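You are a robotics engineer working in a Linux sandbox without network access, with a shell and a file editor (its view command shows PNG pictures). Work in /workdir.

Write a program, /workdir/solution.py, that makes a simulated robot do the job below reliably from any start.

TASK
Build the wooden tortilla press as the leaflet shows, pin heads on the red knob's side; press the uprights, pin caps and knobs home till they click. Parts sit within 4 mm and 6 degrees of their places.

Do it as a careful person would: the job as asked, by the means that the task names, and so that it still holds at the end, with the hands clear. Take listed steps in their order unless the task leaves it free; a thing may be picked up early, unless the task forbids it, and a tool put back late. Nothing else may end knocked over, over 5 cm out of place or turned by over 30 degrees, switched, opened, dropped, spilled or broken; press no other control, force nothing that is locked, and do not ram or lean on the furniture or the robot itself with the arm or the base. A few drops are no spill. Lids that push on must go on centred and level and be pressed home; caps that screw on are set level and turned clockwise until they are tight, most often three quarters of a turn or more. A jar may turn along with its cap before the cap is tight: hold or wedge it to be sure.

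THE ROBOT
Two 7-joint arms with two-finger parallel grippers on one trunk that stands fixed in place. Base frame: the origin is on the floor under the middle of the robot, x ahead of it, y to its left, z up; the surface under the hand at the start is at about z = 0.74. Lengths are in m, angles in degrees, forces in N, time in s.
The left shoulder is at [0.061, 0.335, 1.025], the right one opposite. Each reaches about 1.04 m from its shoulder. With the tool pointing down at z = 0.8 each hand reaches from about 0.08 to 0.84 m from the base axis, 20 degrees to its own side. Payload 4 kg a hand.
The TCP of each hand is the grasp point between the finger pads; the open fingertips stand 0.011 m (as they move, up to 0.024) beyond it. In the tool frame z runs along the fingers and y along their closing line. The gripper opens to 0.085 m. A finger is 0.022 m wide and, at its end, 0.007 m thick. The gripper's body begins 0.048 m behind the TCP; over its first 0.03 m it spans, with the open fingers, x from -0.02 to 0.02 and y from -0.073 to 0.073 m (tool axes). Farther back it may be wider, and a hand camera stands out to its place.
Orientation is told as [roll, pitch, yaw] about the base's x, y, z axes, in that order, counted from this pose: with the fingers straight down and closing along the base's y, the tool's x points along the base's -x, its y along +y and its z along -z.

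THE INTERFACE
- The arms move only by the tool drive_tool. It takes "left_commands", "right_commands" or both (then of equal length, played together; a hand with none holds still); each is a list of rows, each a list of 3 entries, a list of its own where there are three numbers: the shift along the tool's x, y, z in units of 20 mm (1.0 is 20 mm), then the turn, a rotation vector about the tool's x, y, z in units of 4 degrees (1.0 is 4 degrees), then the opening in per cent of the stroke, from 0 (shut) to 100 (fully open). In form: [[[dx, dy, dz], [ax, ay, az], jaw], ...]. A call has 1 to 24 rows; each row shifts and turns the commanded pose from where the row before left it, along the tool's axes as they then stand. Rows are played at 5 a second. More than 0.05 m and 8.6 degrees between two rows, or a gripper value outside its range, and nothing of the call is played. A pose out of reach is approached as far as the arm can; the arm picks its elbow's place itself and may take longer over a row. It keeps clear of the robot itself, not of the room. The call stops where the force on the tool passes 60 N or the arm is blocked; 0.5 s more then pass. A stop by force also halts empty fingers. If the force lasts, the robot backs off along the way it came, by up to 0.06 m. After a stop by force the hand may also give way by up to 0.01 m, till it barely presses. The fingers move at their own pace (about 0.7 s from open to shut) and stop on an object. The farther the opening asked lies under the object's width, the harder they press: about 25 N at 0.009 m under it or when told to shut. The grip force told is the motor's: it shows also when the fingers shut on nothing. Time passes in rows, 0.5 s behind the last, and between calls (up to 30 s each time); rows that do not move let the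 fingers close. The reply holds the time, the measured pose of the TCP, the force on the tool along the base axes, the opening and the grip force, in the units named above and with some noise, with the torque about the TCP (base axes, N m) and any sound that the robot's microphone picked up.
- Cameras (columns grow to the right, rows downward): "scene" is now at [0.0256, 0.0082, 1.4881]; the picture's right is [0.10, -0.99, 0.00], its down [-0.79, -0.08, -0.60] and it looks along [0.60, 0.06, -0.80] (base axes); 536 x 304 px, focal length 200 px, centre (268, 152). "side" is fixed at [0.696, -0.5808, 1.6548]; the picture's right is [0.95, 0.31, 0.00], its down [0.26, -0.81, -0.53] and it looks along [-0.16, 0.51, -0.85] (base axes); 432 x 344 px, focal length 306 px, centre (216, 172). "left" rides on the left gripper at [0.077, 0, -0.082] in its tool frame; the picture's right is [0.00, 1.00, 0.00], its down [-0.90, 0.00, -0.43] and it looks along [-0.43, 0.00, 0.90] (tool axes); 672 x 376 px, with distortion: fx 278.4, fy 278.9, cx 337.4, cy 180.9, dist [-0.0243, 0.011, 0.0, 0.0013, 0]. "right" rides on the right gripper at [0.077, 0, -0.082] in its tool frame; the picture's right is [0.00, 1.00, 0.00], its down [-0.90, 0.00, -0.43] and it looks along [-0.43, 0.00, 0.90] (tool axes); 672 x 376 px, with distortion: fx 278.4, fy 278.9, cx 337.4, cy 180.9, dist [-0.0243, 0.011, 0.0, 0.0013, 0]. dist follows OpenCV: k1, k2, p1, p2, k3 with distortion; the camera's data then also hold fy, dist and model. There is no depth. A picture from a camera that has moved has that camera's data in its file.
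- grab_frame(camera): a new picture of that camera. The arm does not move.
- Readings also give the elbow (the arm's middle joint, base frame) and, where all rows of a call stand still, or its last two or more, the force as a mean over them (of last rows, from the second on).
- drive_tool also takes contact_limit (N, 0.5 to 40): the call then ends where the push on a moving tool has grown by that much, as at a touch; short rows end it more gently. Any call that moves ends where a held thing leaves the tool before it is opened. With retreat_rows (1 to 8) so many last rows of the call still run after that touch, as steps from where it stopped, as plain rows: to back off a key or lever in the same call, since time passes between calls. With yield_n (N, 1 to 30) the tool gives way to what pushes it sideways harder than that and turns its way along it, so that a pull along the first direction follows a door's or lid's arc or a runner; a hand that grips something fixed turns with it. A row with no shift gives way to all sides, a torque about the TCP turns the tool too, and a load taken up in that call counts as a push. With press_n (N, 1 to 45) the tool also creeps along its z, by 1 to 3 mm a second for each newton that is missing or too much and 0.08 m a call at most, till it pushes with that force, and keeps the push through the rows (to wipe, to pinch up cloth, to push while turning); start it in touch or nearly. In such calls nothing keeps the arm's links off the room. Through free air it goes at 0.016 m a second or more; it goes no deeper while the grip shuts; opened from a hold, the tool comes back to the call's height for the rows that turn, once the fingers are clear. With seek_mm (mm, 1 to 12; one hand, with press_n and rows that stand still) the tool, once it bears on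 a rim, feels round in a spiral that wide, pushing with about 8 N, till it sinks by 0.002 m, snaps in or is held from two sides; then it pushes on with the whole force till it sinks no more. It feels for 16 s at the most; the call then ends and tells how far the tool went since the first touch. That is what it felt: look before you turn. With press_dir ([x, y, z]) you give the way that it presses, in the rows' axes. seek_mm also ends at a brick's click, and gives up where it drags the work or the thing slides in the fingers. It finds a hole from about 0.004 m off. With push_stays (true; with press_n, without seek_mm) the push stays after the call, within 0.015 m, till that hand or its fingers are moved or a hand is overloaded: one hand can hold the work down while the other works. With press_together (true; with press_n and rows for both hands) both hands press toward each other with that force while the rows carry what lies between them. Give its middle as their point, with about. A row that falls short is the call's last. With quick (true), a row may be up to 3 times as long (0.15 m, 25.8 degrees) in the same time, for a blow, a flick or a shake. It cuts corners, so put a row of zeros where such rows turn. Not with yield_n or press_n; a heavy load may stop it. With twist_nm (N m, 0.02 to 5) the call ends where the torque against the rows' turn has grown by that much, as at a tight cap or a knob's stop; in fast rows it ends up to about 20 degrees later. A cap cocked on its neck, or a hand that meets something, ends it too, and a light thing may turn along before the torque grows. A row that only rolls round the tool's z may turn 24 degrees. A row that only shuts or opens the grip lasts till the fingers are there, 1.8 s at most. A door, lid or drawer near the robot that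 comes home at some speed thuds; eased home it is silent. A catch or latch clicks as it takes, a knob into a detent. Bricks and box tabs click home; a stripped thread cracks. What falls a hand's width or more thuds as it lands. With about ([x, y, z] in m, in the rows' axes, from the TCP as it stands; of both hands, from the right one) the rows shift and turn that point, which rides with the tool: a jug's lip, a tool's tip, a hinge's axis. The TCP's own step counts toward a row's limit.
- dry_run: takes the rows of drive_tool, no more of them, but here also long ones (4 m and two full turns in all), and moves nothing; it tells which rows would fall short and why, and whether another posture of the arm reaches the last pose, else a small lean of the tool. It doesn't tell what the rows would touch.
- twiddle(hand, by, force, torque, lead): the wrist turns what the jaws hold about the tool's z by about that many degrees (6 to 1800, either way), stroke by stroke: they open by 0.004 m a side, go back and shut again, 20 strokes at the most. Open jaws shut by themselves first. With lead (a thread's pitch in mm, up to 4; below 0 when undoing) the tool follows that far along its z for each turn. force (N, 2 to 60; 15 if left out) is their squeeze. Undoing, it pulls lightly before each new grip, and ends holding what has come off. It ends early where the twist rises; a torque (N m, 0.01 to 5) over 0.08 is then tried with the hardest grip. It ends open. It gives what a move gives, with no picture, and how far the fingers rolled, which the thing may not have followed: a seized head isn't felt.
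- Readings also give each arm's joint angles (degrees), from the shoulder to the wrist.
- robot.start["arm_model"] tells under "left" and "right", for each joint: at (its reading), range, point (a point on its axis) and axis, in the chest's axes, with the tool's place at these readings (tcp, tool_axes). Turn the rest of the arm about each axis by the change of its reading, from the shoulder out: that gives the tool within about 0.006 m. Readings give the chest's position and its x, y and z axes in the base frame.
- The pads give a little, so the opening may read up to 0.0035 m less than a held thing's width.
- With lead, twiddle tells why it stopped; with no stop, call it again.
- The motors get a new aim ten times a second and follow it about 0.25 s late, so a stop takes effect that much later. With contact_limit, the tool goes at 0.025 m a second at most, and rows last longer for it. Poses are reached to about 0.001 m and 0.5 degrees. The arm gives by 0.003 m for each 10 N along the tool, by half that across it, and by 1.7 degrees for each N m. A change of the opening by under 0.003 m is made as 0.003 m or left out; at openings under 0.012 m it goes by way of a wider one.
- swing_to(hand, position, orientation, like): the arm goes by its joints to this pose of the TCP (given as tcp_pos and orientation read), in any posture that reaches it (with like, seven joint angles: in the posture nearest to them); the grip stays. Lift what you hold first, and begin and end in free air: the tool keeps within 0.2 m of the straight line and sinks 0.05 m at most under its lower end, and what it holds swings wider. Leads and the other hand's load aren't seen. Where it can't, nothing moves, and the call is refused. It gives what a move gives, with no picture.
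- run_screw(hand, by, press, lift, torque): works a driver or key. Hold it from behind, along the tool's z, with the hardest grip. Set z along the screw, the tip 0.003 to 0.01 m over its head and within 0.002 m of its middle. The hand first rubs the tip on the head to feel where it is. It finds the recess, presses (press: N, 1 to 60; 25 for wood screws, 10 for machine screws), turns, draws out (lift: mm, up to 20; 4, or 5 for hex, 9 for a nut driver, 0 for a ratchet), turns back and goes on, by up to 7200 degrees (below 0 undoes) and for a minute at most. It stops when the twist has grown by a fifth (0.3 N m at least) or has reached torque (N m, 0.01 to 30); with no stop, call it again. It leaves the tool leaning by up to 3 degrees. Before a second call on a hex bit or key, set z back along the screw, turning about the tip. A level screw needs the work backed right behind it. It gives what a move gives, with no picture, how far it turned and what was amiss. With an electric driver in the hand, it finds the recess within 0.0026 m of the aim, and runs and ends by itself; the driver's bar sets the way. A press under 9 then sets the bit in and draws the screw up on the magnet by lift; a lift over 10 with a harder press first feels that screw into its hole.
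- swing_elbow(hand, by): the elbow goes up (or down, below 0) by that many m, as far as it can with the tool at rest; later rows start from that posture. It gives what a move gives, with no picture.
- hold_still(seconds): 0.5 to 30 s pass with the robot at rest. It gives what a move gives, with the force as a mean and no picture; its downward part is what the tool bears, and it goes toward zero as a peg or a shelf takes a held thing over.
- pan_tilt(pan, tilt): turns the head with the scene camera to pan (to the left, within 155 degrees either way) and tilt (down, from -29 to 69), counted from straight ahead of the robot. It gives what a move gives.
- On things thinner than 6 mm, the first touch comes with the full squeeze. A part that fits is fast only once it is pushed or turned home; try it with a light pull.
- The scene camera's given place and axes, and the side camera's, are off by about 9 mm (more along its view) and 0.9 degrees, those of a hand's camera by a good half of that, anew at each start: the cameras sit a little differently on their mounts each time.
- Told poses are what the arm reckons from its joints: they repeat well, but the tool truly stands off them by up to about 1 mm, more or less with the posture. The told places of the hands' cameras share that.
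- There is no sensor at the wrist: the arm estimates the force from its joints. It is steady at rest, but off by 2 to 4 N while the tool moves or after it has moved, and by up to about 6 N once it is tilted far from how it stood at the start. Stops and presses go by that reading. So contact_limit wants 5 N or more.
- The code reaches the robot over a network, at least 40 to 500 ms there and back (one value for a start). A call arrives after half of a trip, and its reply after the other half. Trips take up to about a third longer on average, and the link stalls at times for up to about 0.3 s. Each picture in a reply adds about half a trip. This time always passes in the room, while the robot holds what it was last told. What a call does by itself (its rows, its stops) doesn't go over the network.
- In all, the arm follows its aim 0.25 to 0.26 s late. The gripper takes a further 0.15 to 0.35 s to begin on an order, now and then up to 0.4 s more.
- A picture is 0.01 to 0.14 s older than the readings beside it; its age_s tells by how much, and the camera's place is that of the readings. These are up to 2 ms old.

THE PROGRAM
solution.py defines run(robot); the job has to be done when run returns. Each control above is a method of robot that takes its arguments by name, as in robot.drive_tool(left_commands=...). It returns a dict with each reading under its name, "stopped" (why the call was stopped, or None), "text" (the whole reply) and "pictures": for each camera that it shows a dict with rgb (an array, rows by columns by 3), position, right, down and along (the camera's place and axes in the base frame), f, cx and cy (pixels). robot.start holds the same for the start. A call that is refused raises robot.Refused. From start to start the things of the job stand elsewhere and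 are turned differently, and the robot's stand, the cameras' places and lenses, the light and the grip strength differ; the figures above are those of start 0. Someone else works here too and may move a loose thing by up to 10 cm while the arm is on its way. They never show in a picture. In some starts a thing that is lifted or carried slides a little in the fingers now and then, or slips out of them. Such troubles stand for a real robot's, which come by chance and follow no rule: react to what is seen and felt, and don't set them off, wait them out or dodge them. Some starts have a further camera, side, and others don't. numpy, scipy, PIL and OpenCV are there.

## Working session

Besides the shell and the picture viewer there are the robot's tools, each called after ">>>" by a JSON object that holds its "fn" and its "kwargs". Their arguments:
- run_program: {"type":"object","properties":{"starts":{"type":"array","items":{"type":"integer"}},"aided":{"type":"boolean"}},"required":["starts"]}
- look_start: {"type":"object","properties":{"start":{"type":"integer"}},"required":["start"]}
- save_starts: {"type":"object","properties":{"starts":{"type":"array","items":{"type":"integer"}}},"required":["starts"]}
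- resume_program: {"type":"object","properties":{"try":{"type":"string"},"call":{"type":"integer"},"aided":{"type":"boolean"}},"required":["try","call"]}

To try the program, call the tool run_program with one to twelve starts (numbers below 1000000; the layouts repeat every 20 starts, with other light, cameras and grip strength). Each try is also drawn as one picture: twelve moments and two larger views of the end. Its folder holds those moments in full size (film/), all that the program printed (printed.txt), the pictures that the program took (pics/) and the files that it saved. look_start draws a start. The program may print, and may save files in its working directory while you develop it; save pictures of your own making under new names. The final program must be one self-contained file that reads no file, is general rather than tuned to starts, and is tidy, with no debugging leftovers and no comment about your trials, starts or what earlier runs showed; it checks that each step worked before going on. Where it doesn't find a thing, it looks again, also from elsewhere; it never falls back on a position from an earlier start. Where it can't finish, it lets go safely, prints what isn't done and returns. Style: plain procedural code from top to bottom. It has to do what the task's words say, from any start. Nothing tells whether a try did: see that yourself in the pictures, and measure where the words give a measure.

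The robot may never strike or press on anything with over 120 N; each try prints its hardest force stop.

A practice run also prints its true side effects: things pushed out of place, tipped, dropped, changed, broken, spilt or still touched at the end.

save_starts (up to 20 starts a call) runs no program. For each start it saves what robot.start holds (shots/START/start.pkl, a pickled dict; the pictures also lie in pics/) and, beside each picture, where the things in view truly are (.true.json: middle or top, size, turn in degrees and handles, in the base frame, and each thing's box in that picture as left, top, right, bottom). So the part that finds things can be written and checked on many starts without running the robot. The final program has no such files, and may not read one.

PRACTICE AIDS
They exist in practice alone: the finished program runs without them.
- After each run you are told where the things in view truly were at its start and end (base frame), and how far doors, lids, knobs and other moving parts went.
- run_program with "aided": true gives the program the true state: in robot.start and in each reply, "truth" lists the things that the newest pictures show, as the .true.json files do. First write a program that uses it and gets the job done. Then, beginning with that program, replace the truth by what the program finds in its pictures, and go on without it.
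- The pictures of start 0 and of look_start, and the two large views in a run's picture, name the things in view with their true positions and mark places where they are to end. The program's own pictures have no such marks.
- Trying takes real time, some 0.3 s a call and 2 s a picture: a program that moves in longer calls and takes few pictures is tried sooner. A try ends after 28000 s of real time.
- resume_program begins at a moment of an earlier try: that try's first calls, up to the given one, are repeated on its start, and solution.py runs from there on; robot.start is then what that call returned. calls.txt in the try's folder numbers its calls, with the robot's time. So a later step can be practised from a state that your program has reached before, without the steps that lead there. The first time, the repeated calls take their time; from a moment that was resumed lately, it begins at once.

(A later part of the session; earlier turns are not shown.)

```bash
cd /workdir && cat p3_find.py p4_arm.py
```

```text
# ---------------------------------------------------------------- finding parts

# Shades of each material, as middle and spread of log(r / g), log(r * b / g ** 2) and log(g),
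# all counted from the table's own green.
SHADES = {
    "table": [((0.01, 0.01, -0.1), (0.035, 0.035, 0.35)), ((0.07, 0.12, 0.2), (0.025, 0.04, 0.15))],
    "wood": [((0.52, 0.34, -0.45), (0.06, 0.07, 0.3)), ((0.36, 0.40, 0.0), (0.06, 0.045, 0.2))],
    "dark": [((0.45, 0.38, -1.0), (0.06, 0.06, 0.22)), ((0.36, 0.38, -0.7), (0.05, 0.04, 0.15))],
    "pale": [((0.31, 0.17, 0.05), (0.04, 0.04, 0.25))],
    "white": [((0.16, 0.28, 0.3), (0.035, 0.03, 0.22))],
    "brass": [((0.44, -0.32, -0.3), (0.07, 0.12, 0.35)), ((0.2, -0.05, 0.5), (0.07, 0.1, 0.17))],
    "steel": [((0.19, 0.29, -0.1), (0.04, 0.04, 0.4))],
    "red": [((1.1, 1.08, -0.8), (0.17, 0.16, 0.4))],
    "green": [((-0.52, -0.92, -0.15), (0.12, 0.2, 0.35))],
}
MATERIALS = list(SHADES)
SEARCH_CORNER, SEARCH_SIZE = np.array([0.15, -0.75]), np.array([0.95, 1.55])
SOCKETS = [shift(x, SOCKET_Y, 0) for x in SOCKET_X]
PIN_HOLES = [shift(x, -0.005, -0.022) for x in SOCKET_X[2:]]
RESTING = {"cheek": (turn(EY, 90), turn(EX, 90), np.eye(4)), "post": (turn(EY, 90), turn(EX, 90), np.eye(4)),
           "lever": (np.eye(4), turn(EY, 90), turn(EY, -90)), "cap": (np.eye(4), turn(EX, 90), turn(EX, 180)),
           "red knob": (np.eye(4), turn(EX, 78), turn(EX, 180)), "green knob": (np.eye(4), turn(EX, 65), turn(EX, 180)),
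           "long pin": (turn(EX, 86),), "short pin": (turn(EX, 85),)}
ROUND = ("cap", "red knob", "green knob", "long pin", "short pin")
FLOORED = ("base", "block", "board", "leaflet")
GREEN = {}      # hand: the table's colour as its camera last saw it


def likeness(view):
    """For each material, how well each pixel suits it, from 0 to 1."""
    if "likeness" not in view:
        logs = np.log(cv2.GaussianBlur(view["rgb"], (0, 0), 0.8) + 8)
        tint = np.dstack([logs[..., 0] - logs[..., 1], logs[..., 0] + logs[..., 2] - 2 * logs[..., 1], logs[..., 1]])
        green = tint[(tint[..., 0] < -0.05) & (tint[..., 0] > -0.35) & (tint[..., 1] < -0.12) & (tint[..., 2] > 3.9)]
        if len(green) > 0.06 * tint[..., 0].size or view["hand"] not in GREEN:
            GREEN[view["hand"]] = np.median(green, axis=0) if len(green) else np.median(tint, axis=(0, 1))
        tint -= GREEN[view["hand"]]
        off = [np.min([(((tint - np.float32(middle)) / np.float32(spread)) ** 2).sum(2) for middle, spread in shades], axis=0)
               for shades in SHADES.values()]
        view["likeness"] = (1 / (1 + (np.array(off) / 10) ** 2)).astype(np.float16)
    return view["likeness"]


def paint(canvas, view, corners, value):
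    pixels, local = project(view, corners)
    if local[:, 2].max() > 0.02:
        cv2.fillConvexPoly(canvas, cv2.convexHull(np.clip(pixels, -9999, 9999).round().astype(np.int32)), value)


def expected(view, poses):
    """The material that each pixel should show, as far as things are known; -1 where it tells nothing."""
    canvas = np.full(view["rgb"].shape[:2], -1 if "outline" in TABLE else 0, np.int16)
    if "outline" in TABLE:
        outline = TABLE["outline"]
        rim = np.linspace(outline, np.roll(outline, 1, axis=0), 30).reshape(-1, 3)
        ahead = project(view, rim)[1][:, 2] > 0.03
        if ahead.any():
            paint(canvas, view, rim[ahead], 0)
    for name in sorted(poses, key=lambda n: (n != "leaflet", carry(poses[n], shape(n)["middle"])[2])):
        for body in shape(name)["solids"]:
            paint(canvas, view, carry(poses[name], body["corners"]), -1 if name == "leaflet" else MATERIALS.index(shape(name)["colour"]))
    for pose, body in hand_solids(view):
        paint(canvas, view, carry(pose, body["corners"]), -1)
    return canvas


def evidence(view, colour, poses):
    """For each pixel, how much better the colour explains it than what is known; and whether it tells at all."""
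    known, like = expected(view, poses), likeness(view)
    lead = like[MATERIALS.index(colour)].astype(np.float32) - np.take_along_axis(like, np.maximum(known, 0)[None], 0)[0]
    return np.dstack([lead * (known >= 0), known >= 0]).astype(np.float32)


def from_above(views, maps, corner, cells, cell, levels):
    """The mean of the views' maps over a level grid, taken at each of the heights."""
    total = 0
    for view, image in zip(views, maps):
        lens = view["lens"] @ inv(camera(view))[:3]
        for z in levels:
            warp = lens @ [[0, cell, corner[0]], [cell, 0, corner[1]], [0, 0, z], [0, 0, 1]]
            ahead = warp[2, 0] * np.arange(cells[1]) + warp[2, 1] * np.arange(cells[0])[:, None] + warp[2, 2] > 0.03
            total = total + ahead[..., None] * cv2.warpPerspective(image, warp, (cells[1], cells[0]),
                                                                   flags=cv2.INTER_LINEAR | cv2.WARP_INVERSE_MAP)
    return total[..., 0] / (total[..., 1] + 0.3 * len(levels))


def find_table(views):
    """Notes the outline of the green top."""
    TABLE.pop("outline", None)
    maps = [np.dstack([likeness(view)[0] * (expected(view, {}) == 0), expected(view, {}) == 0]).astype(np.float32) for view in views]
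    green = from_above(views, maps, SEARCH_CORNER, (SEARCH_SIZE / 0.004).astype(int), 0.004, [TABLE["z"]]) > 0.4
    green = cv2.morphologyEx(green.astype(np.uint8), cv2.MORPH_OPEN, np.ones((5, 5)))
    hull = cv2.convexHull(np.argwhere(green).astype(np.int32))[:, 0] * 0.004 + SEARCH_CORNER
    TABLE["outline"] = np.column_stack([hull, np.full(len(hull), TABLE["z"])])


def footprint(name, pose, cell):
    """A template of what the part covers from above, about its middle, with a rim that counts against it."""
    half = int(np.linalg.norm(shape(name)["size"]) / 2 / cell) + 4
    mask = np.zeros((2 * half + 1, 2 * half + 1), np.uint8)
    for body in shape(name)["solids"]:
        cells = ((body["corners"] - shape(name)["middle"]) @ pose[:2, :3].T / cell + half)[:, ::-1]
        cv2.fillConvexPoly(mask, cv2.convexHull((cells * 16).round().astype(np.int32)), 1, shift=4)
    return (1.3 * mask - 0.3 * cv2.dilate(mask, np.ones((5, 5)))).astype(np.float32) / mask.sum()


def patches(views, maps, zone):
    """The boxes around the largest spots where the colour shows, within the zone."""
    cells = np.ceil((zone[1] - zone[0]) / 0.005).astype(int)
    lead = np.max([from_above(views, maps, zone[0], cells, 0.005, [TABLE["z"] + z]) for z in (0.012, 0.04)], axis=0)
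    spots = (cv2.blur(lead.astype(np.float32), (2, 2)) > 0.17).astype(np.uint8)
    count, labels, boxes, _ = cv2.connectedComponentsWithStats(cv2.dilate(spots, np.ones((9, 9))))
    weights = np.bincount(labels.ravel(), (spots * lead).ravel(), count)
    return [zone[0] + 0.005 * np.array([[i, j], [i + rows, j + columns]])
            for j, i, columns, rows, _ in boxes[1:][np.argsort(-weights[1:])[:4]]]


def guesses(name, views, maps, top, zone, count):
    """Poses in which the part would rest on something and cover the most of its colour."""
    part, found = shape(name), []
    cell = 0.005 if part["size"][:2].min() > 0.1 else 0.0025
    for corner, far in [zone] if name in FLOORED else patches(views, maps, zone):
        cells = np.ceil((far - corner) / cell).astype(int)
        spots = corner + cell * np.indices(cells).transpose(1, 2, 0)
        support = cv2.medianBlur(height_at(top, spots), 5)
        for rest in RESTING.get(kind(name), [np.eye(4)]):
            corners = (part["corners"] - part["middle"]) @ rest[:3, :3].T
            under, height = -corners[:, 2].min(), np.ptp(corners[:, 2])
            plain = kind(name) in ROUND and abs(rest[2, 2]) > 0.99
            yaws = np.linspace(0, 360, 1 if plain else 2 * int(np.clip(np.ptp(corners[:, :2]) * 200, 12, 45)), endpoint=False)
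            yaws = yaws[np.abs(yaws - 270) < 45] if name == "leaflet" else yaws
            turned = [turn(EZ, yaw) @ rest for yaw in yaws]
            for level in TABLE["z"] + np.array([0.002, 0.03, 0.06]):
                carried = np.abs(support - level) < 0.015
                if not carried.any():
                    continue
                shares = np.array([0.0] if name == "leaflet" else [0.3] if name == "plate" else [0.3, 0.6, 0.9])
                lead = from_above(views, maps, corner, cells, cell, level + height * shares).astype(np.float32)
                scores = carried * np.array([cv2.filter2D(lead, -1, footprint(name, pose, cell), borderType=cv2.BORDER_CONSTANT)
                                             for pose in turned])
                for _ in range(count):
                    k, i, j = np.unravel_index(scores.argmax(), scores.shape)
                    place = frame(at=np.append(spots[i, j], support[i, j] + under))
                    found.append((scores[k, i, j] * np.sqrt(np.prod(np.ptp(corners[:, :2], axis=0))),
                                  place @ turned[k] @ frame(at=-part["middle"])))
                    scores[np.abs((yaws - yaws[k] + 180) % 360 - 180) < 22, max(i - 4, 0):i + 5, max(j - 4, 0):j + 5] = 0
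    found.sort(key=lambda f: -f[0])
    return [pose for score, pose in found[:2 * count] if score > 0.3 * max(found[0][0], 0.002)]


def seats(name, poses):
    """Poses in which the part would stand in the socket block."""
    if "block" not in poses:
        return []
    if name in PIN_SHAFT:
        return [poses["block"] @ hole @ shift(0, 0, PIN_SHAFT[name]) for hole in PIN_HOLES]
    return [poses["block"] @ socket for socket in SOCKETS] if kind(name) in ("cheek", "post") else []


def coverage(name, pose, views, maps):
    """The mean evidence for the part's colour inside its outline."""
    total = np.zeros(2)
    for view, image in zip(views, maps):
        mask = np.zeros(image.shape[:2], np.uint8)
        for body in shape(name)["solids"]:
            paint(mask, view, carry(pose, body["corners"]), 1)
        total += image[mask > 0].sum(0)
    return total[0] / (total[1] + 30)


def slack(name, pose):
    """How far a part that was found by its colour may yet have to move."""
    if name == "lever":
        return freedom((0.004, 0.005, 0.002), (1, 5, 2), pose[:3, :3])
    if shape(name)["size"][:2].min() > 0.1:
        return freedom((0.005, 0.005, 0.001), (0.3, 0.3, 3))
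    return freedom((0.004, 0.004, 0.001), (1.5, 1.5, 8))


def judge(name, pose, views, maps, poses, reaches):
    """Fits the part from this pose on; returns how well it then suits the pictures, and the pose."""
    fitted, found = fit(views, {**poses, name: pose}, [([name], slack(name, pose))], reaches)
    share, hits = found[name]
    quality = share * hits / (hits + 10)
    if shape(name)["colour"] != "steel":    # steel mirrors what is around it
        quality *= np.clip(0.4 + 2 * coverage(name, fitted[name], views, maps), 0, 1)
    return quality * (0.75 if kind(name) in ROUND and pose[2, 2] < 0.9 else 1), name, fitted[name]


def search(names, views, poses, zone, reaches=(5, 4, 3, 2, 1.5, 1.5), count=8):
    """The best find of any one of the named parts within the zone: its quality, name and pose."""
    finds, top = [(0, None, None)], heights({} if names[0] in FLOORED else poses)
    for name in {kind(n): n for n in names[::-1]}.values():
        maps = [evidence(view, shape(name)["colour"], poses) for view in views]
        finds += [judge(name, pose, views, maps, poses, reaches) for pose in seats(name, poses)]
        if name not in PIN_SHAFT or max(find[0] for find in finds) < 0.6:
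            finds += [(1, name, pose) if name == "leaflet" else judge(name, pose, views, maps, poses, reaches)
                      for pose in guesses(name, views, maps, top, zone, count)]
    return max(finds, key=lambda find: find[0])


def right_way_round(name, views, poses):
    """The part's pose, or the same turned end for end, whichever shows more of its edges."""
    middle = carry(poses[name], shape(name)["middle"])
    turned = frame(at=middle) @ turn(EZ, 180) @ frame(at=-middle) @ poses[name]
    fits = [fit(views, {**poses, name: pose}, [([name], slack(name, pose))], (4, 3, 2, 1.5, 1.5)) for pose in (poses[name], turned)]
    return max(fits, key=lambda f: f[1][name][0])[0][name]


# ---------------------------------------------------------------- what is known

NOW = {}        # the robot and its latest readings
ARM = {}        # each arm's joints
PARTS = {}      # the pose of every part that is not in a hand
HELD = {}       # hand: (part, its pose in the tool frame)
TABLE = {"z": 0.74}


def act(control, **arguments):
    NOW.update(getattr(NOW["robot"], control)(**arguments))
    return NOW


def tool(hand):
    rotation = Rotation.from_euler("xyz", NOW[hand + "_orientation"], degrees=True).as_matrix()
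    return frame(rotation @ TOOL_DOWN, NOW[hand + "_tcp_pos"])


def gap(hand):
    return NOW[hand + "_finger_gap"]


def joints(hand):
    return np.radians(NOW[hand + "_joint angles"])


def world():
    return {**PARTS, **{name: tool(hand) @ grip for hand, (name, grip) in HELD.items()}}


def snap(hand):
    drive(hand, [], rest=1)
    picture = act("grab_frame", camera=hand)["pictures"][hand]
    tools = {h: tool(h) for h in HANDS}
    axes = np.array([picture["right"], picture["down"], picture["along"]]).T
    tools[hand][:3, :3] = Rotation.from_matrix(axes @ CAMERA_AXES.T).as_matrix()
    return make_view(hand, picture, tools, {h: gap(h) for h in HANDS})


# ---------------------------------------------------------------- the arms' joints

UPPER_ARM, FOREARM, WRIST = 0.4208, 0.3143, 0.3095
SWIVELS = np.radians(np.arange(-40, 81, 10))


def load_arms(start):
    chest = frame(np.array(start["chest axes"]).T, start["chest position"])
    for hand in HANDS:
        told = start["arm_model"][hand]
        point, axis = carry(chest, np.array(told["point"])), unit(np.array(told["axis"]) @ chest[:3, :3].T)
        ARM[hand] = {"at": np.radians(told["at"]), "range": np.radians(told["range"]), "point": point, "axis": axis,
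                     "tool": chest @ frame(np.array(told["tool_axes"]).T, told["tcp"]),
                     "shoulder": np.append(point[0, :2], point[1, 2]), "sense": np.sign(axis[0, 2]),
                     "side": 1 if hand == "left" else -1}


def forward(hand, angles):
    """For rows of joint angles: the tool's rotation and place, each joint's axis and place."""
    arm, axes, points = ARM[hand], [], []
    rotation, offset = np.tile(np.eye(3), (len(angles), 1, 1)), 0
    for j in range(7):
        axes.append(rotation @ arm["axis"][j])
        points.append(rotation @ arm["point"][j] + offset)
        rotation = rotation @ Rotation.from_rotvec(np.outer(angles[:, j] - arm["at"][j], arm["axis"][j])).as_matrix()
        offset = points[-1] - rotation @ arm["point"][j]
    return rotation @ arm["tool"][:3, :3], rotation @ arm["tool"][:3, 3] + offset, np.stack(axes, 1), np.stack(points, 1)


def follow(hand, angles, paths):
    """The joint angles along each path, with the least joint motion, as the robot moves them."""
    track = []
    for goal in paths.transpose(1, 0, 2, 3):
< truncated lines 285-308 >
    along, across = poses[:, None, :3, 2], poses[:, None, :3, 1]
    line = poses[:, None, :3, 3] - WRIST * along - arm["shoulder"]
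    span = np.linalg.norm(line, axis=-1, keepdims=True)
    ahead = (span ** 2 + UPPER_ARM ** 2 - FOREARM ** 2) / (2 * span)
    outward = unit(np.cross(EZ, line))
    bulge = np.cos(SWIVELS)[:, None] * np.cross(unit(line), outward) + np.sin(SWIVELS)[:, None] * outward * arm["side"]
    upper = unit(ahead * unit(line) + np.sqrt(np.maximum(UPPER_ARM ** 2 - ahead ** 2, 1e-8)) * bulge)
    fore = unit(line - UPPER_ARM * upper)
    shoulder, elbow, wrist = unit(np.cross(EZ, upper)), unit(np.cross(upper, fore)), unit(np.cross(fore, along))
    angles = np.stack([angle(EY, shoulder, EZ) * arm["sense"], angle(EZ, upper, shoulder),
                       -angle(shoulder, elbow, upper) * arm["sense"], angle(upper, fore, elbow),
                       -angle(elbow, wrist, fore) * arm["sense"], angle(fore, along, wrist),
                       -angle(wrist, -across, along) * arm["sense"]], axis=-1)
    flipped = angles * (1, 1, 1, 1, 1, -1, 1) - np.pi * np.sign(angles) * (0, 0, 0, 0, 1, 0, 1)
    angles = np.concatenate([angles, flipped], axis=1)
    awkward = 0.25 * (np.tile(SWIVELS, 2) - 0.3) ** 2 + 0.3 * (angles[..., 5] < 0) + np.exp(-(angles[..., 5] / 0.3) ** 2)
    return angles, np.where(span[..., 0] < UPPER_ARM + FOREARM, strain(hand, angles) + awkward, np.inf)


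# ---------------------------------------------------------------- free space

CELL, MAP_CORNER, MAP_CELLS = 0.0015, np.array([0.0, -0.9]), (800, 1200)
MARGINS = (0.0015, 0.0045, 0.009, 0.018)
CLOUDS = {}


def heights(poses):
    """The height of the table and of the given parts, over a grid."""
    top = np.full(MAP_CELLS, TABLE["z"], np.float32)
    for pose, body in placed_solids(poses, poses):
        cells = (carry(pose, body["corners"])[:, :2] - MAP_CORNER) / CELL
        (i0, j0), (i1, j1) = np.clip([cells.min(0), cells.max(0) + 2], 0, MAP_CELLS).astype(int)
        x, y = np.arange(i0, i1)[:, None] * CELL + MAP_CORNER[0], np.arange(j0, j1) * CELL + MAP_CORNER[1]
        low, high = np.full((i1 - i0, j1 - j0), -9.0), np.full((i1 - i0, j1 - j0), 9.0)
        for plane in body["planes"] @ inv(pose):
            level = -(plane[0] * x + plane[1] * y + plane[3]) / (plane[2] if abs(plane[2]) > 1e-6 else 1e-6)
            low, high = (np.maximum(low, level), high) if plane[2] < -1e-6 else (low, np.minimum(high, level))
        top[i0:i1, j0:j1] = np.maximum(top[i0:i1, j0:j1], np.where(high >= low, high, 0))
    return top


def height_at(top, points):
    i, j = (np.clip((points[..., k] - MAP_CORNER[k]) / CELL + 0.5, 0, MAP_CELLS[k] - 1).astype(np.int32) for k in (0, 1))
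    return top[i, j]


def ground(without=(), extra=None):
    """Height maps of what stands about, widened by each of the margins."""
    top = heights({**{name: pose for name, pose in PARTS.items() if name not in without}, **(extra or {})})
    if "board" in PARTS:
        i, j = ((PARTS["board"][:2, 3] + (-0.08, 0.22) - MAP_CORNER) / CELL).astype(int)
        top[i:, j:] = np.maximum(top[i:, j:], TABLE["z"] + 0.22)    # other people's things, beside the parts board
    maps = []
    for before, margin in zip((0,) + MARGINS, MARGINS):
        width = 2 * round((margin - before) / CELL) + 1
        top = cv2.dilate(top, cv2.getStructuringElement(cv2.MORPH_ELLIPSE, (width, width)))
        maps.append(top)
    return maps


def hand_cloud(opening):
    """Points on the fingers, and on the rest of the hand, in the tool frame."""
    key = round(opening, 3)
    if key not in CLOUDS:
        fingers = [solid(points) for points in finger_bodies(key)]
        CLOUDS[key] = skin(fingers[:4], 0.003), np.vstack([skin(fingers[4:], 0.008), HAND_SKIN])
    return CLOUDS[key]


def part_cloud(name):
    if kind(name) not in CLOUDS:
        CLOUDS[kind(name)] = skin(shape(name)["solids"], 0.008 if kind(name) == "plate" else 0.004)
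    return CLOUDS[kind(name)]


HAND_SKIN = skin([solid(points) for points in HAND_BODIES], 0.012)


def headroom(top, poses, cloud):
    """For each pose, how far the cloud's lowest point is over the height map."""
    result = np.zeros(len(poses))
    for k in range(0, len(poses), 200):
        some = poses[k:k + 200].astype(np.float32)
        points = (some[:, :3, :3] @ cloud.T.astype(np.float32) + some[:, :3, 3:]).transpose(0, 2, 1)
        result[k:k + 200] = (points[..., 2] - height_at(top, points)).min(1)
    return result


def crowding(maps, poses, opening):
    """A cost for a hand that comes near to things; infinite where it would touch them."""
    fingers, body = hand_cloud(opening)
    cost, alive = np.full(len(poses), np.inf), np.arange(len(poses))
    for level, price in enumerate((1.2, 0.4, 0.0)):
        alive = alive[headroom(maps[level + 1], poses[alive], body) > 0.003 + 0.003 * level]
        alive = alive[headroom(maps[level], poses[alive], fingers) > 0.0007]
        cost[alive] = price
    return cost


def limb(tool_poses, elbows):
    """Balls that cover a hand and its forearm: their middles for each pose, and their radii."""
    balls = np.array([[0, 0, 0, 0.03], [0, 0.035, -0.06, 0.042], [0, -0.035, -0.06, 0.042], [0.08, 0, -0.1, 0.027],
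                      [0.05, 0, -0.156, 0.055]] + [[0, 0, -z, 0.052] for z in np.linspace(0.11, WRIST, 5)])
    hand = balls[:, :3] @ tool_poses[:, :3, :3].transpose(0, 2, 1) + tool_poses[:, None, :3, 3]
    forearm = hand[:, -1:] + np.linspace(0.2, 1, 5)[:, None] * (elbows[:, None] - hand[:, -1:])
    return np.hstack([hand, forearm]), np.append(balls[:, 3], np.full(5, 0.055))


def arms_apart(one, other):
    (a, a_radius), (b, b_radius) = one, other
    return (np.linalg.norm(a[:, :, None] - b[:, None], axis=-1) - a_radius[:, None] - b_radius).min((1, 2))


def resting_limb(hand):
    return limb(tool(hand)[None], np.array([NOW[hand + "_elbow"]]))


# ---------------------------------------------------------------- moving

def line(a, b, step=0.04, degrees=8.0):
    """Poses from a (left out) to b."""
    distance, angle = apart(a, b)
    shares = np.linspace(0, 1, int(max(distance / step, angle / degrees)) + 2)[1:]
    about = rotvec(a[:3, :3].T @ b[:3, :3])
    return [frame(a[:3, :3] @ Rotation.from_rotvec(about * s).as_matrix(), a[:3, 3] + (b[:3, 3] - a[:3, 3]) * s) for s in shares]


def chain(poses, step=0.04):
    return [poses[0]] + [pose for a, b in zip(poses, poses[1:]) for pose in line(a, b, step)]


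def rows_along(start, path, jaw):
    return [[list(a[:3, :3].T @ (b[:3, 3] - a[:3, 3]) / 0.02), list(np.degrees(rotvec(a[:3, :3].T @ b[:3, :3])) / 4), jaw]
            for a, b in zip([start] + list(path), path)]


def jaw(hand):
    return NOW.get(hand + " jaw", 100.0)


def drive(hand, path, rest=0, **options):
    """Plays the path, and so many still rows behind it; tells whether it ran to its end."""
    rows = rows_along(tool(hand), list(path), jaw(hand)) + [[[0, 0, 0], [0, 0, 0], jaw(hand)]] * rest
    for k in range(0, len(rows), 24):
        if act("drive_tool", **{hand + "_commands": rows[k:k + 24]}, **options)["stopped"]:
            return False
    return True


def slide(hand, goal, step=0.03, **options):
    return drive(hand, line(tool(hand), goal, step), **options)


def settle(hand, goal):
    """Takes up the last millimetre that friction and load leave."""
    for _ in range(3):
        distance, angle = apart(tool(hand), goal)
        if distance < 0.0004 and angle < 0.3:
            break
        slide(hand, goal, rest=2)


def set_jaws(hand, opening):
    NOW[hand + " jaw"] = float(np.clip(opening / STROKE * 100, 0, 100))
    drive(hand, [], rest=3)


def within_reach(hand, pose, span):
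    """The pose, drawn in towards the shoulder as far as the arm's length asks."""
    out = pose[:3, 3] - WRIST * pose[:3, 2] - ARM[hand]["shoulder"]
    flat = np.linalg.norm(out[:2])
    return moved(pose, out * (1, 1, 0) * min(0, np.sqrt(max(span ** 2 - out[2] ** 2, 0.1)) / flat - 1))


def flight(hand, a, b, long_way, maps, cloud):
    """A path from a to b that rises clear of everything, rolling the tool the short or the long way round."""
    lean = np.cross(a[:3, 2], b[:3, 2])
    lean = unit(lean) * np.arctan2(np.linalg.norm(lean), a[:3, 2] @ b[:3, 2])
    roll = rotvec(a[:3, :3].T @ Rotation.from_rotvec(-lean).as_matrix() @ b[:3, :3])[2]
    roll -= long_way * np.copysign(2 * np.pi, roll)
    count = int(max(apart(a, b)[0] / 0.035, np.degrees(np.hypot(roll, np.linalg.norm(lean))) / 7.5)) + 2
    level = [frame(Rotation.from_rotvec(lean * s).as_matrix() @ a[:3, :3] @ turn(EZ, np.degrees(roll) * s)[:3, :3],
                   a[:3, 3] + (b[:3, 3] - a[:3, 3]) * s) for s in np.linspace(0, 1, count)]
    span = max([0.705] + [np.linalg.norm(p[:3, 3] - WRIST * p[:3, 2] - ARM[hand]["shoulder"]) for p in (a, b)])
    for lift in np.arange(0, 0.33, 0.02):
        floor = min(a[2, 3], b[2, 3]) + lift
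        raised = [within_reach(hand, moved(p, EZ * max(0, floor - p[2, 3])), span) for p in level]
        if headroom(maps[-1], np.array(raised), cloud).min() > 0.022:
            path = [a] + raised[:1] * 2 * bool(lift) + raised[1:] + raised[-1:] * bool(lift) + [b]
            return chain(path, 0.045)[1:]
    return None


def path_cost(hand, angles, path, work):
    """What it costs the arm to play the path, and the work behind it, from these joint angles."""
    poses = np.array(list(path) + list(work))
    track = follow(hand, angles[None], poses[None])[0]
    costs = strain(hand, track)
    if not np.isfinite(costs).all():
        return np.inf
    elbows = forward(hand, track)[3][:, 3]
    room = arms_apart(limb(poses, elbows), resting_limb(OTHER[hand]))
    if room.min() < min(0.012, room[0] - 0.002) or elbows[:, 2].min() < TABLE["z"] + 0.24:
        return np.inf
    singular = np.exp(-(track[len(path):, 5] / 0.25) ** 2).max()
    return costs[len(path):].max() + 0.3 * costs.max() + singular + 0.006 * len(path)


def passes_dry_run(hand, path):
    kept = [path[k] for k in np.unique(np.linspace(0, len(path) - 1, 24).round().astype(int))]
    try:
        reply = NOW["robot"].dry_run(**{hand + "_commands": rows_along(tool(hand), kept, jaw(hand))})
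    except NOW["robot"].Refused:
        return False
    return hand + " hand would fall short" not in reply


def station(hand, pose):
    """The pose's orientation, high up before the arm's own shoulder, where it can swing freely."""
    return frame(pose[:3, :3], np.array([0.42, 0.30 * ARM[hand]["side"], TABLE["z"] + 0.35]) + 0.17 * pose[:3, 2] * (1, 1, 0))


def swing(hand, work, maps, cloud, to_beat):
    """Changes the arm's posture at its station for one that suits the work, if that costs less than to_beat."""
    there = station(hand, work[0])
    away = flight(hand, tool(hand), station(hand, tool(hand)), False, maps, cloud)
    back = flight(hand, work[0], there, False, maps, cloud)
    if away is None or back is None:
        return False
    angles, costs = postures(hand, work[-1][None])
    seeds = angles[0][[k for k in np.argsort(costs[0])[:8] if np.isfinite(costs[0, k])]]
    if len(seeds) == 0:
        return False
    starts = follow(hand, seeds, np.array([work[::-1] + back] * len(seeds)))[:, -1]
    prices = [path_cost(hand, start, back[::-1], work) for start in starts]
    if not min(prices) + 0.7 < to_beat:
        return False
    drive(hand, away)
    try:
        act("swing_to", hand=hand, position=list(there[:3, 3]), like=list(np.degrees(starts[np.argmin(prices)])),
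            orientation=list(Rotation.from_matrix(there[:3, :3] @ TOOL_DOWN).as_euler("xyz", degrees=True)))
    except NOW["robot"].Refused:
        pass
    return True


def go(hand, poses, maps=None):
    """Takes the tool over everything to the first pose, in a posture that also reaches the others."""
    maps = maps or ground()
    cloud = np.vstack(hand_cloud(gap(hand)) + ((carry(HELD[hand][1], part_cloud(HELD[hand][0])),) if hand in HELD else ()))
    work = chain(list(poses), 0.02)
    for may_swing in (True, False):
        paths = [flight(hand, tool(hand), work[0], long_way, maps, cloud) for long_way in (False, True)]
        options = sorted(((path_cost(hand, joints(hand), path, work), path) for path in paths if path), key=lambda o: o[0])
        best = options[0][0] if options else np.inf
        if may_swing and best > 0.9 and swing(hand, work, maps, cloud, best):
            continue
        for cost, path in options:
            if np.isfinite(cost) and passes_dry_run(hand, path + work):
                drive(hand, path, rest=1)
                distance, angle = apart(tool(hand), work[0])
                return distance < 0.008 and angle < 3
        if not (may_swing and np.isfinite(best) and swing(hand, work, maps, cloud, np.inf)):
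            break
    return False


def park(hand):
    place = np.array([0.26, 0.56 * ARM[hand]["side"], TABLE["z"] + 0.31])
    if np.linalg.norm(tool(hand)[:3, 3] - place) > 0.03:
        poses = np.array([frame(at=place) @ turn(EZ, yaw) @ frame(TOOL_DOWN) for yaw in range(0, 360, 30)])
        go_to_best(hand, poses, np.zeros(len(poses)))


def go_to_best(hand, poses, costs):
    """Goes to one of the poses: a cheap one that suits the arm and isn't far from how it stands."""
    maps = ground()
    angles, prices = postures(hand, poses)
    costs = costs + (prices + 0.12 * np.abs(angles - joints(hand)).sum(-1)).min(1)
    order = np.array([k for k in np.argsort(costs)[:300] if np.isfinite(costs[k])], int)
    order = order[headroom(maps[-1], poses[order], np.vstack(hand_cloud(gap(hand)))) > 0.015]
    order = order[arms_apart(limb(poses[order], poses[order, :3, 3] - WRIST * poses[order, :3, 2]), resting_limb(OTHER[hand])) > 0.03]
    return any(go(hand, [poses[k]], maps) for k in order[:4])


def view_poses(hand, target, distance, direction=-EZ):
    """Tool poses from which the camera sees the target, clear of the fingers, and how far each is off the direction."""
    rays = unit(np.array([direction + tilt * (np.cos(a) * EX + np.sin(a) * EY) for tilt in (0.2, 0.45, 0.8)
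                          for a in np.radians(np.arange(0, 360, 45))] + [direction]))
    poses, costs = [], []
    for row in (-0.3, -0.1, 0.1):
        sight = MOUNT[hand][:3, :3] @ unit(np.array([0, row, 1]))
        for ray in rays:
            aligned = frame(Rotation.align_vectors([ray], [sight])[0].as_matrix())
            for roll in range(0, 360, 30):
                poses.append(frame(at=target - distance * ray) @ turn(ray, roll) @ aligned @ frame(at=-MOUNT[hand][:3, 3]))
                costs.append(6 * (1 - ray @ unit(direction)) + abs(row + 0.1))
    return np.array(poses), np.array(costs)


def look(hand, target, distance, direction=-EZ):
    """A picture of the target from about that distance and direction, or None if the arm can't get there."""
    if not go_to_best(hand, *view_poses(hand, target, distance, direction)):
        return None
    return snap(hand)
```

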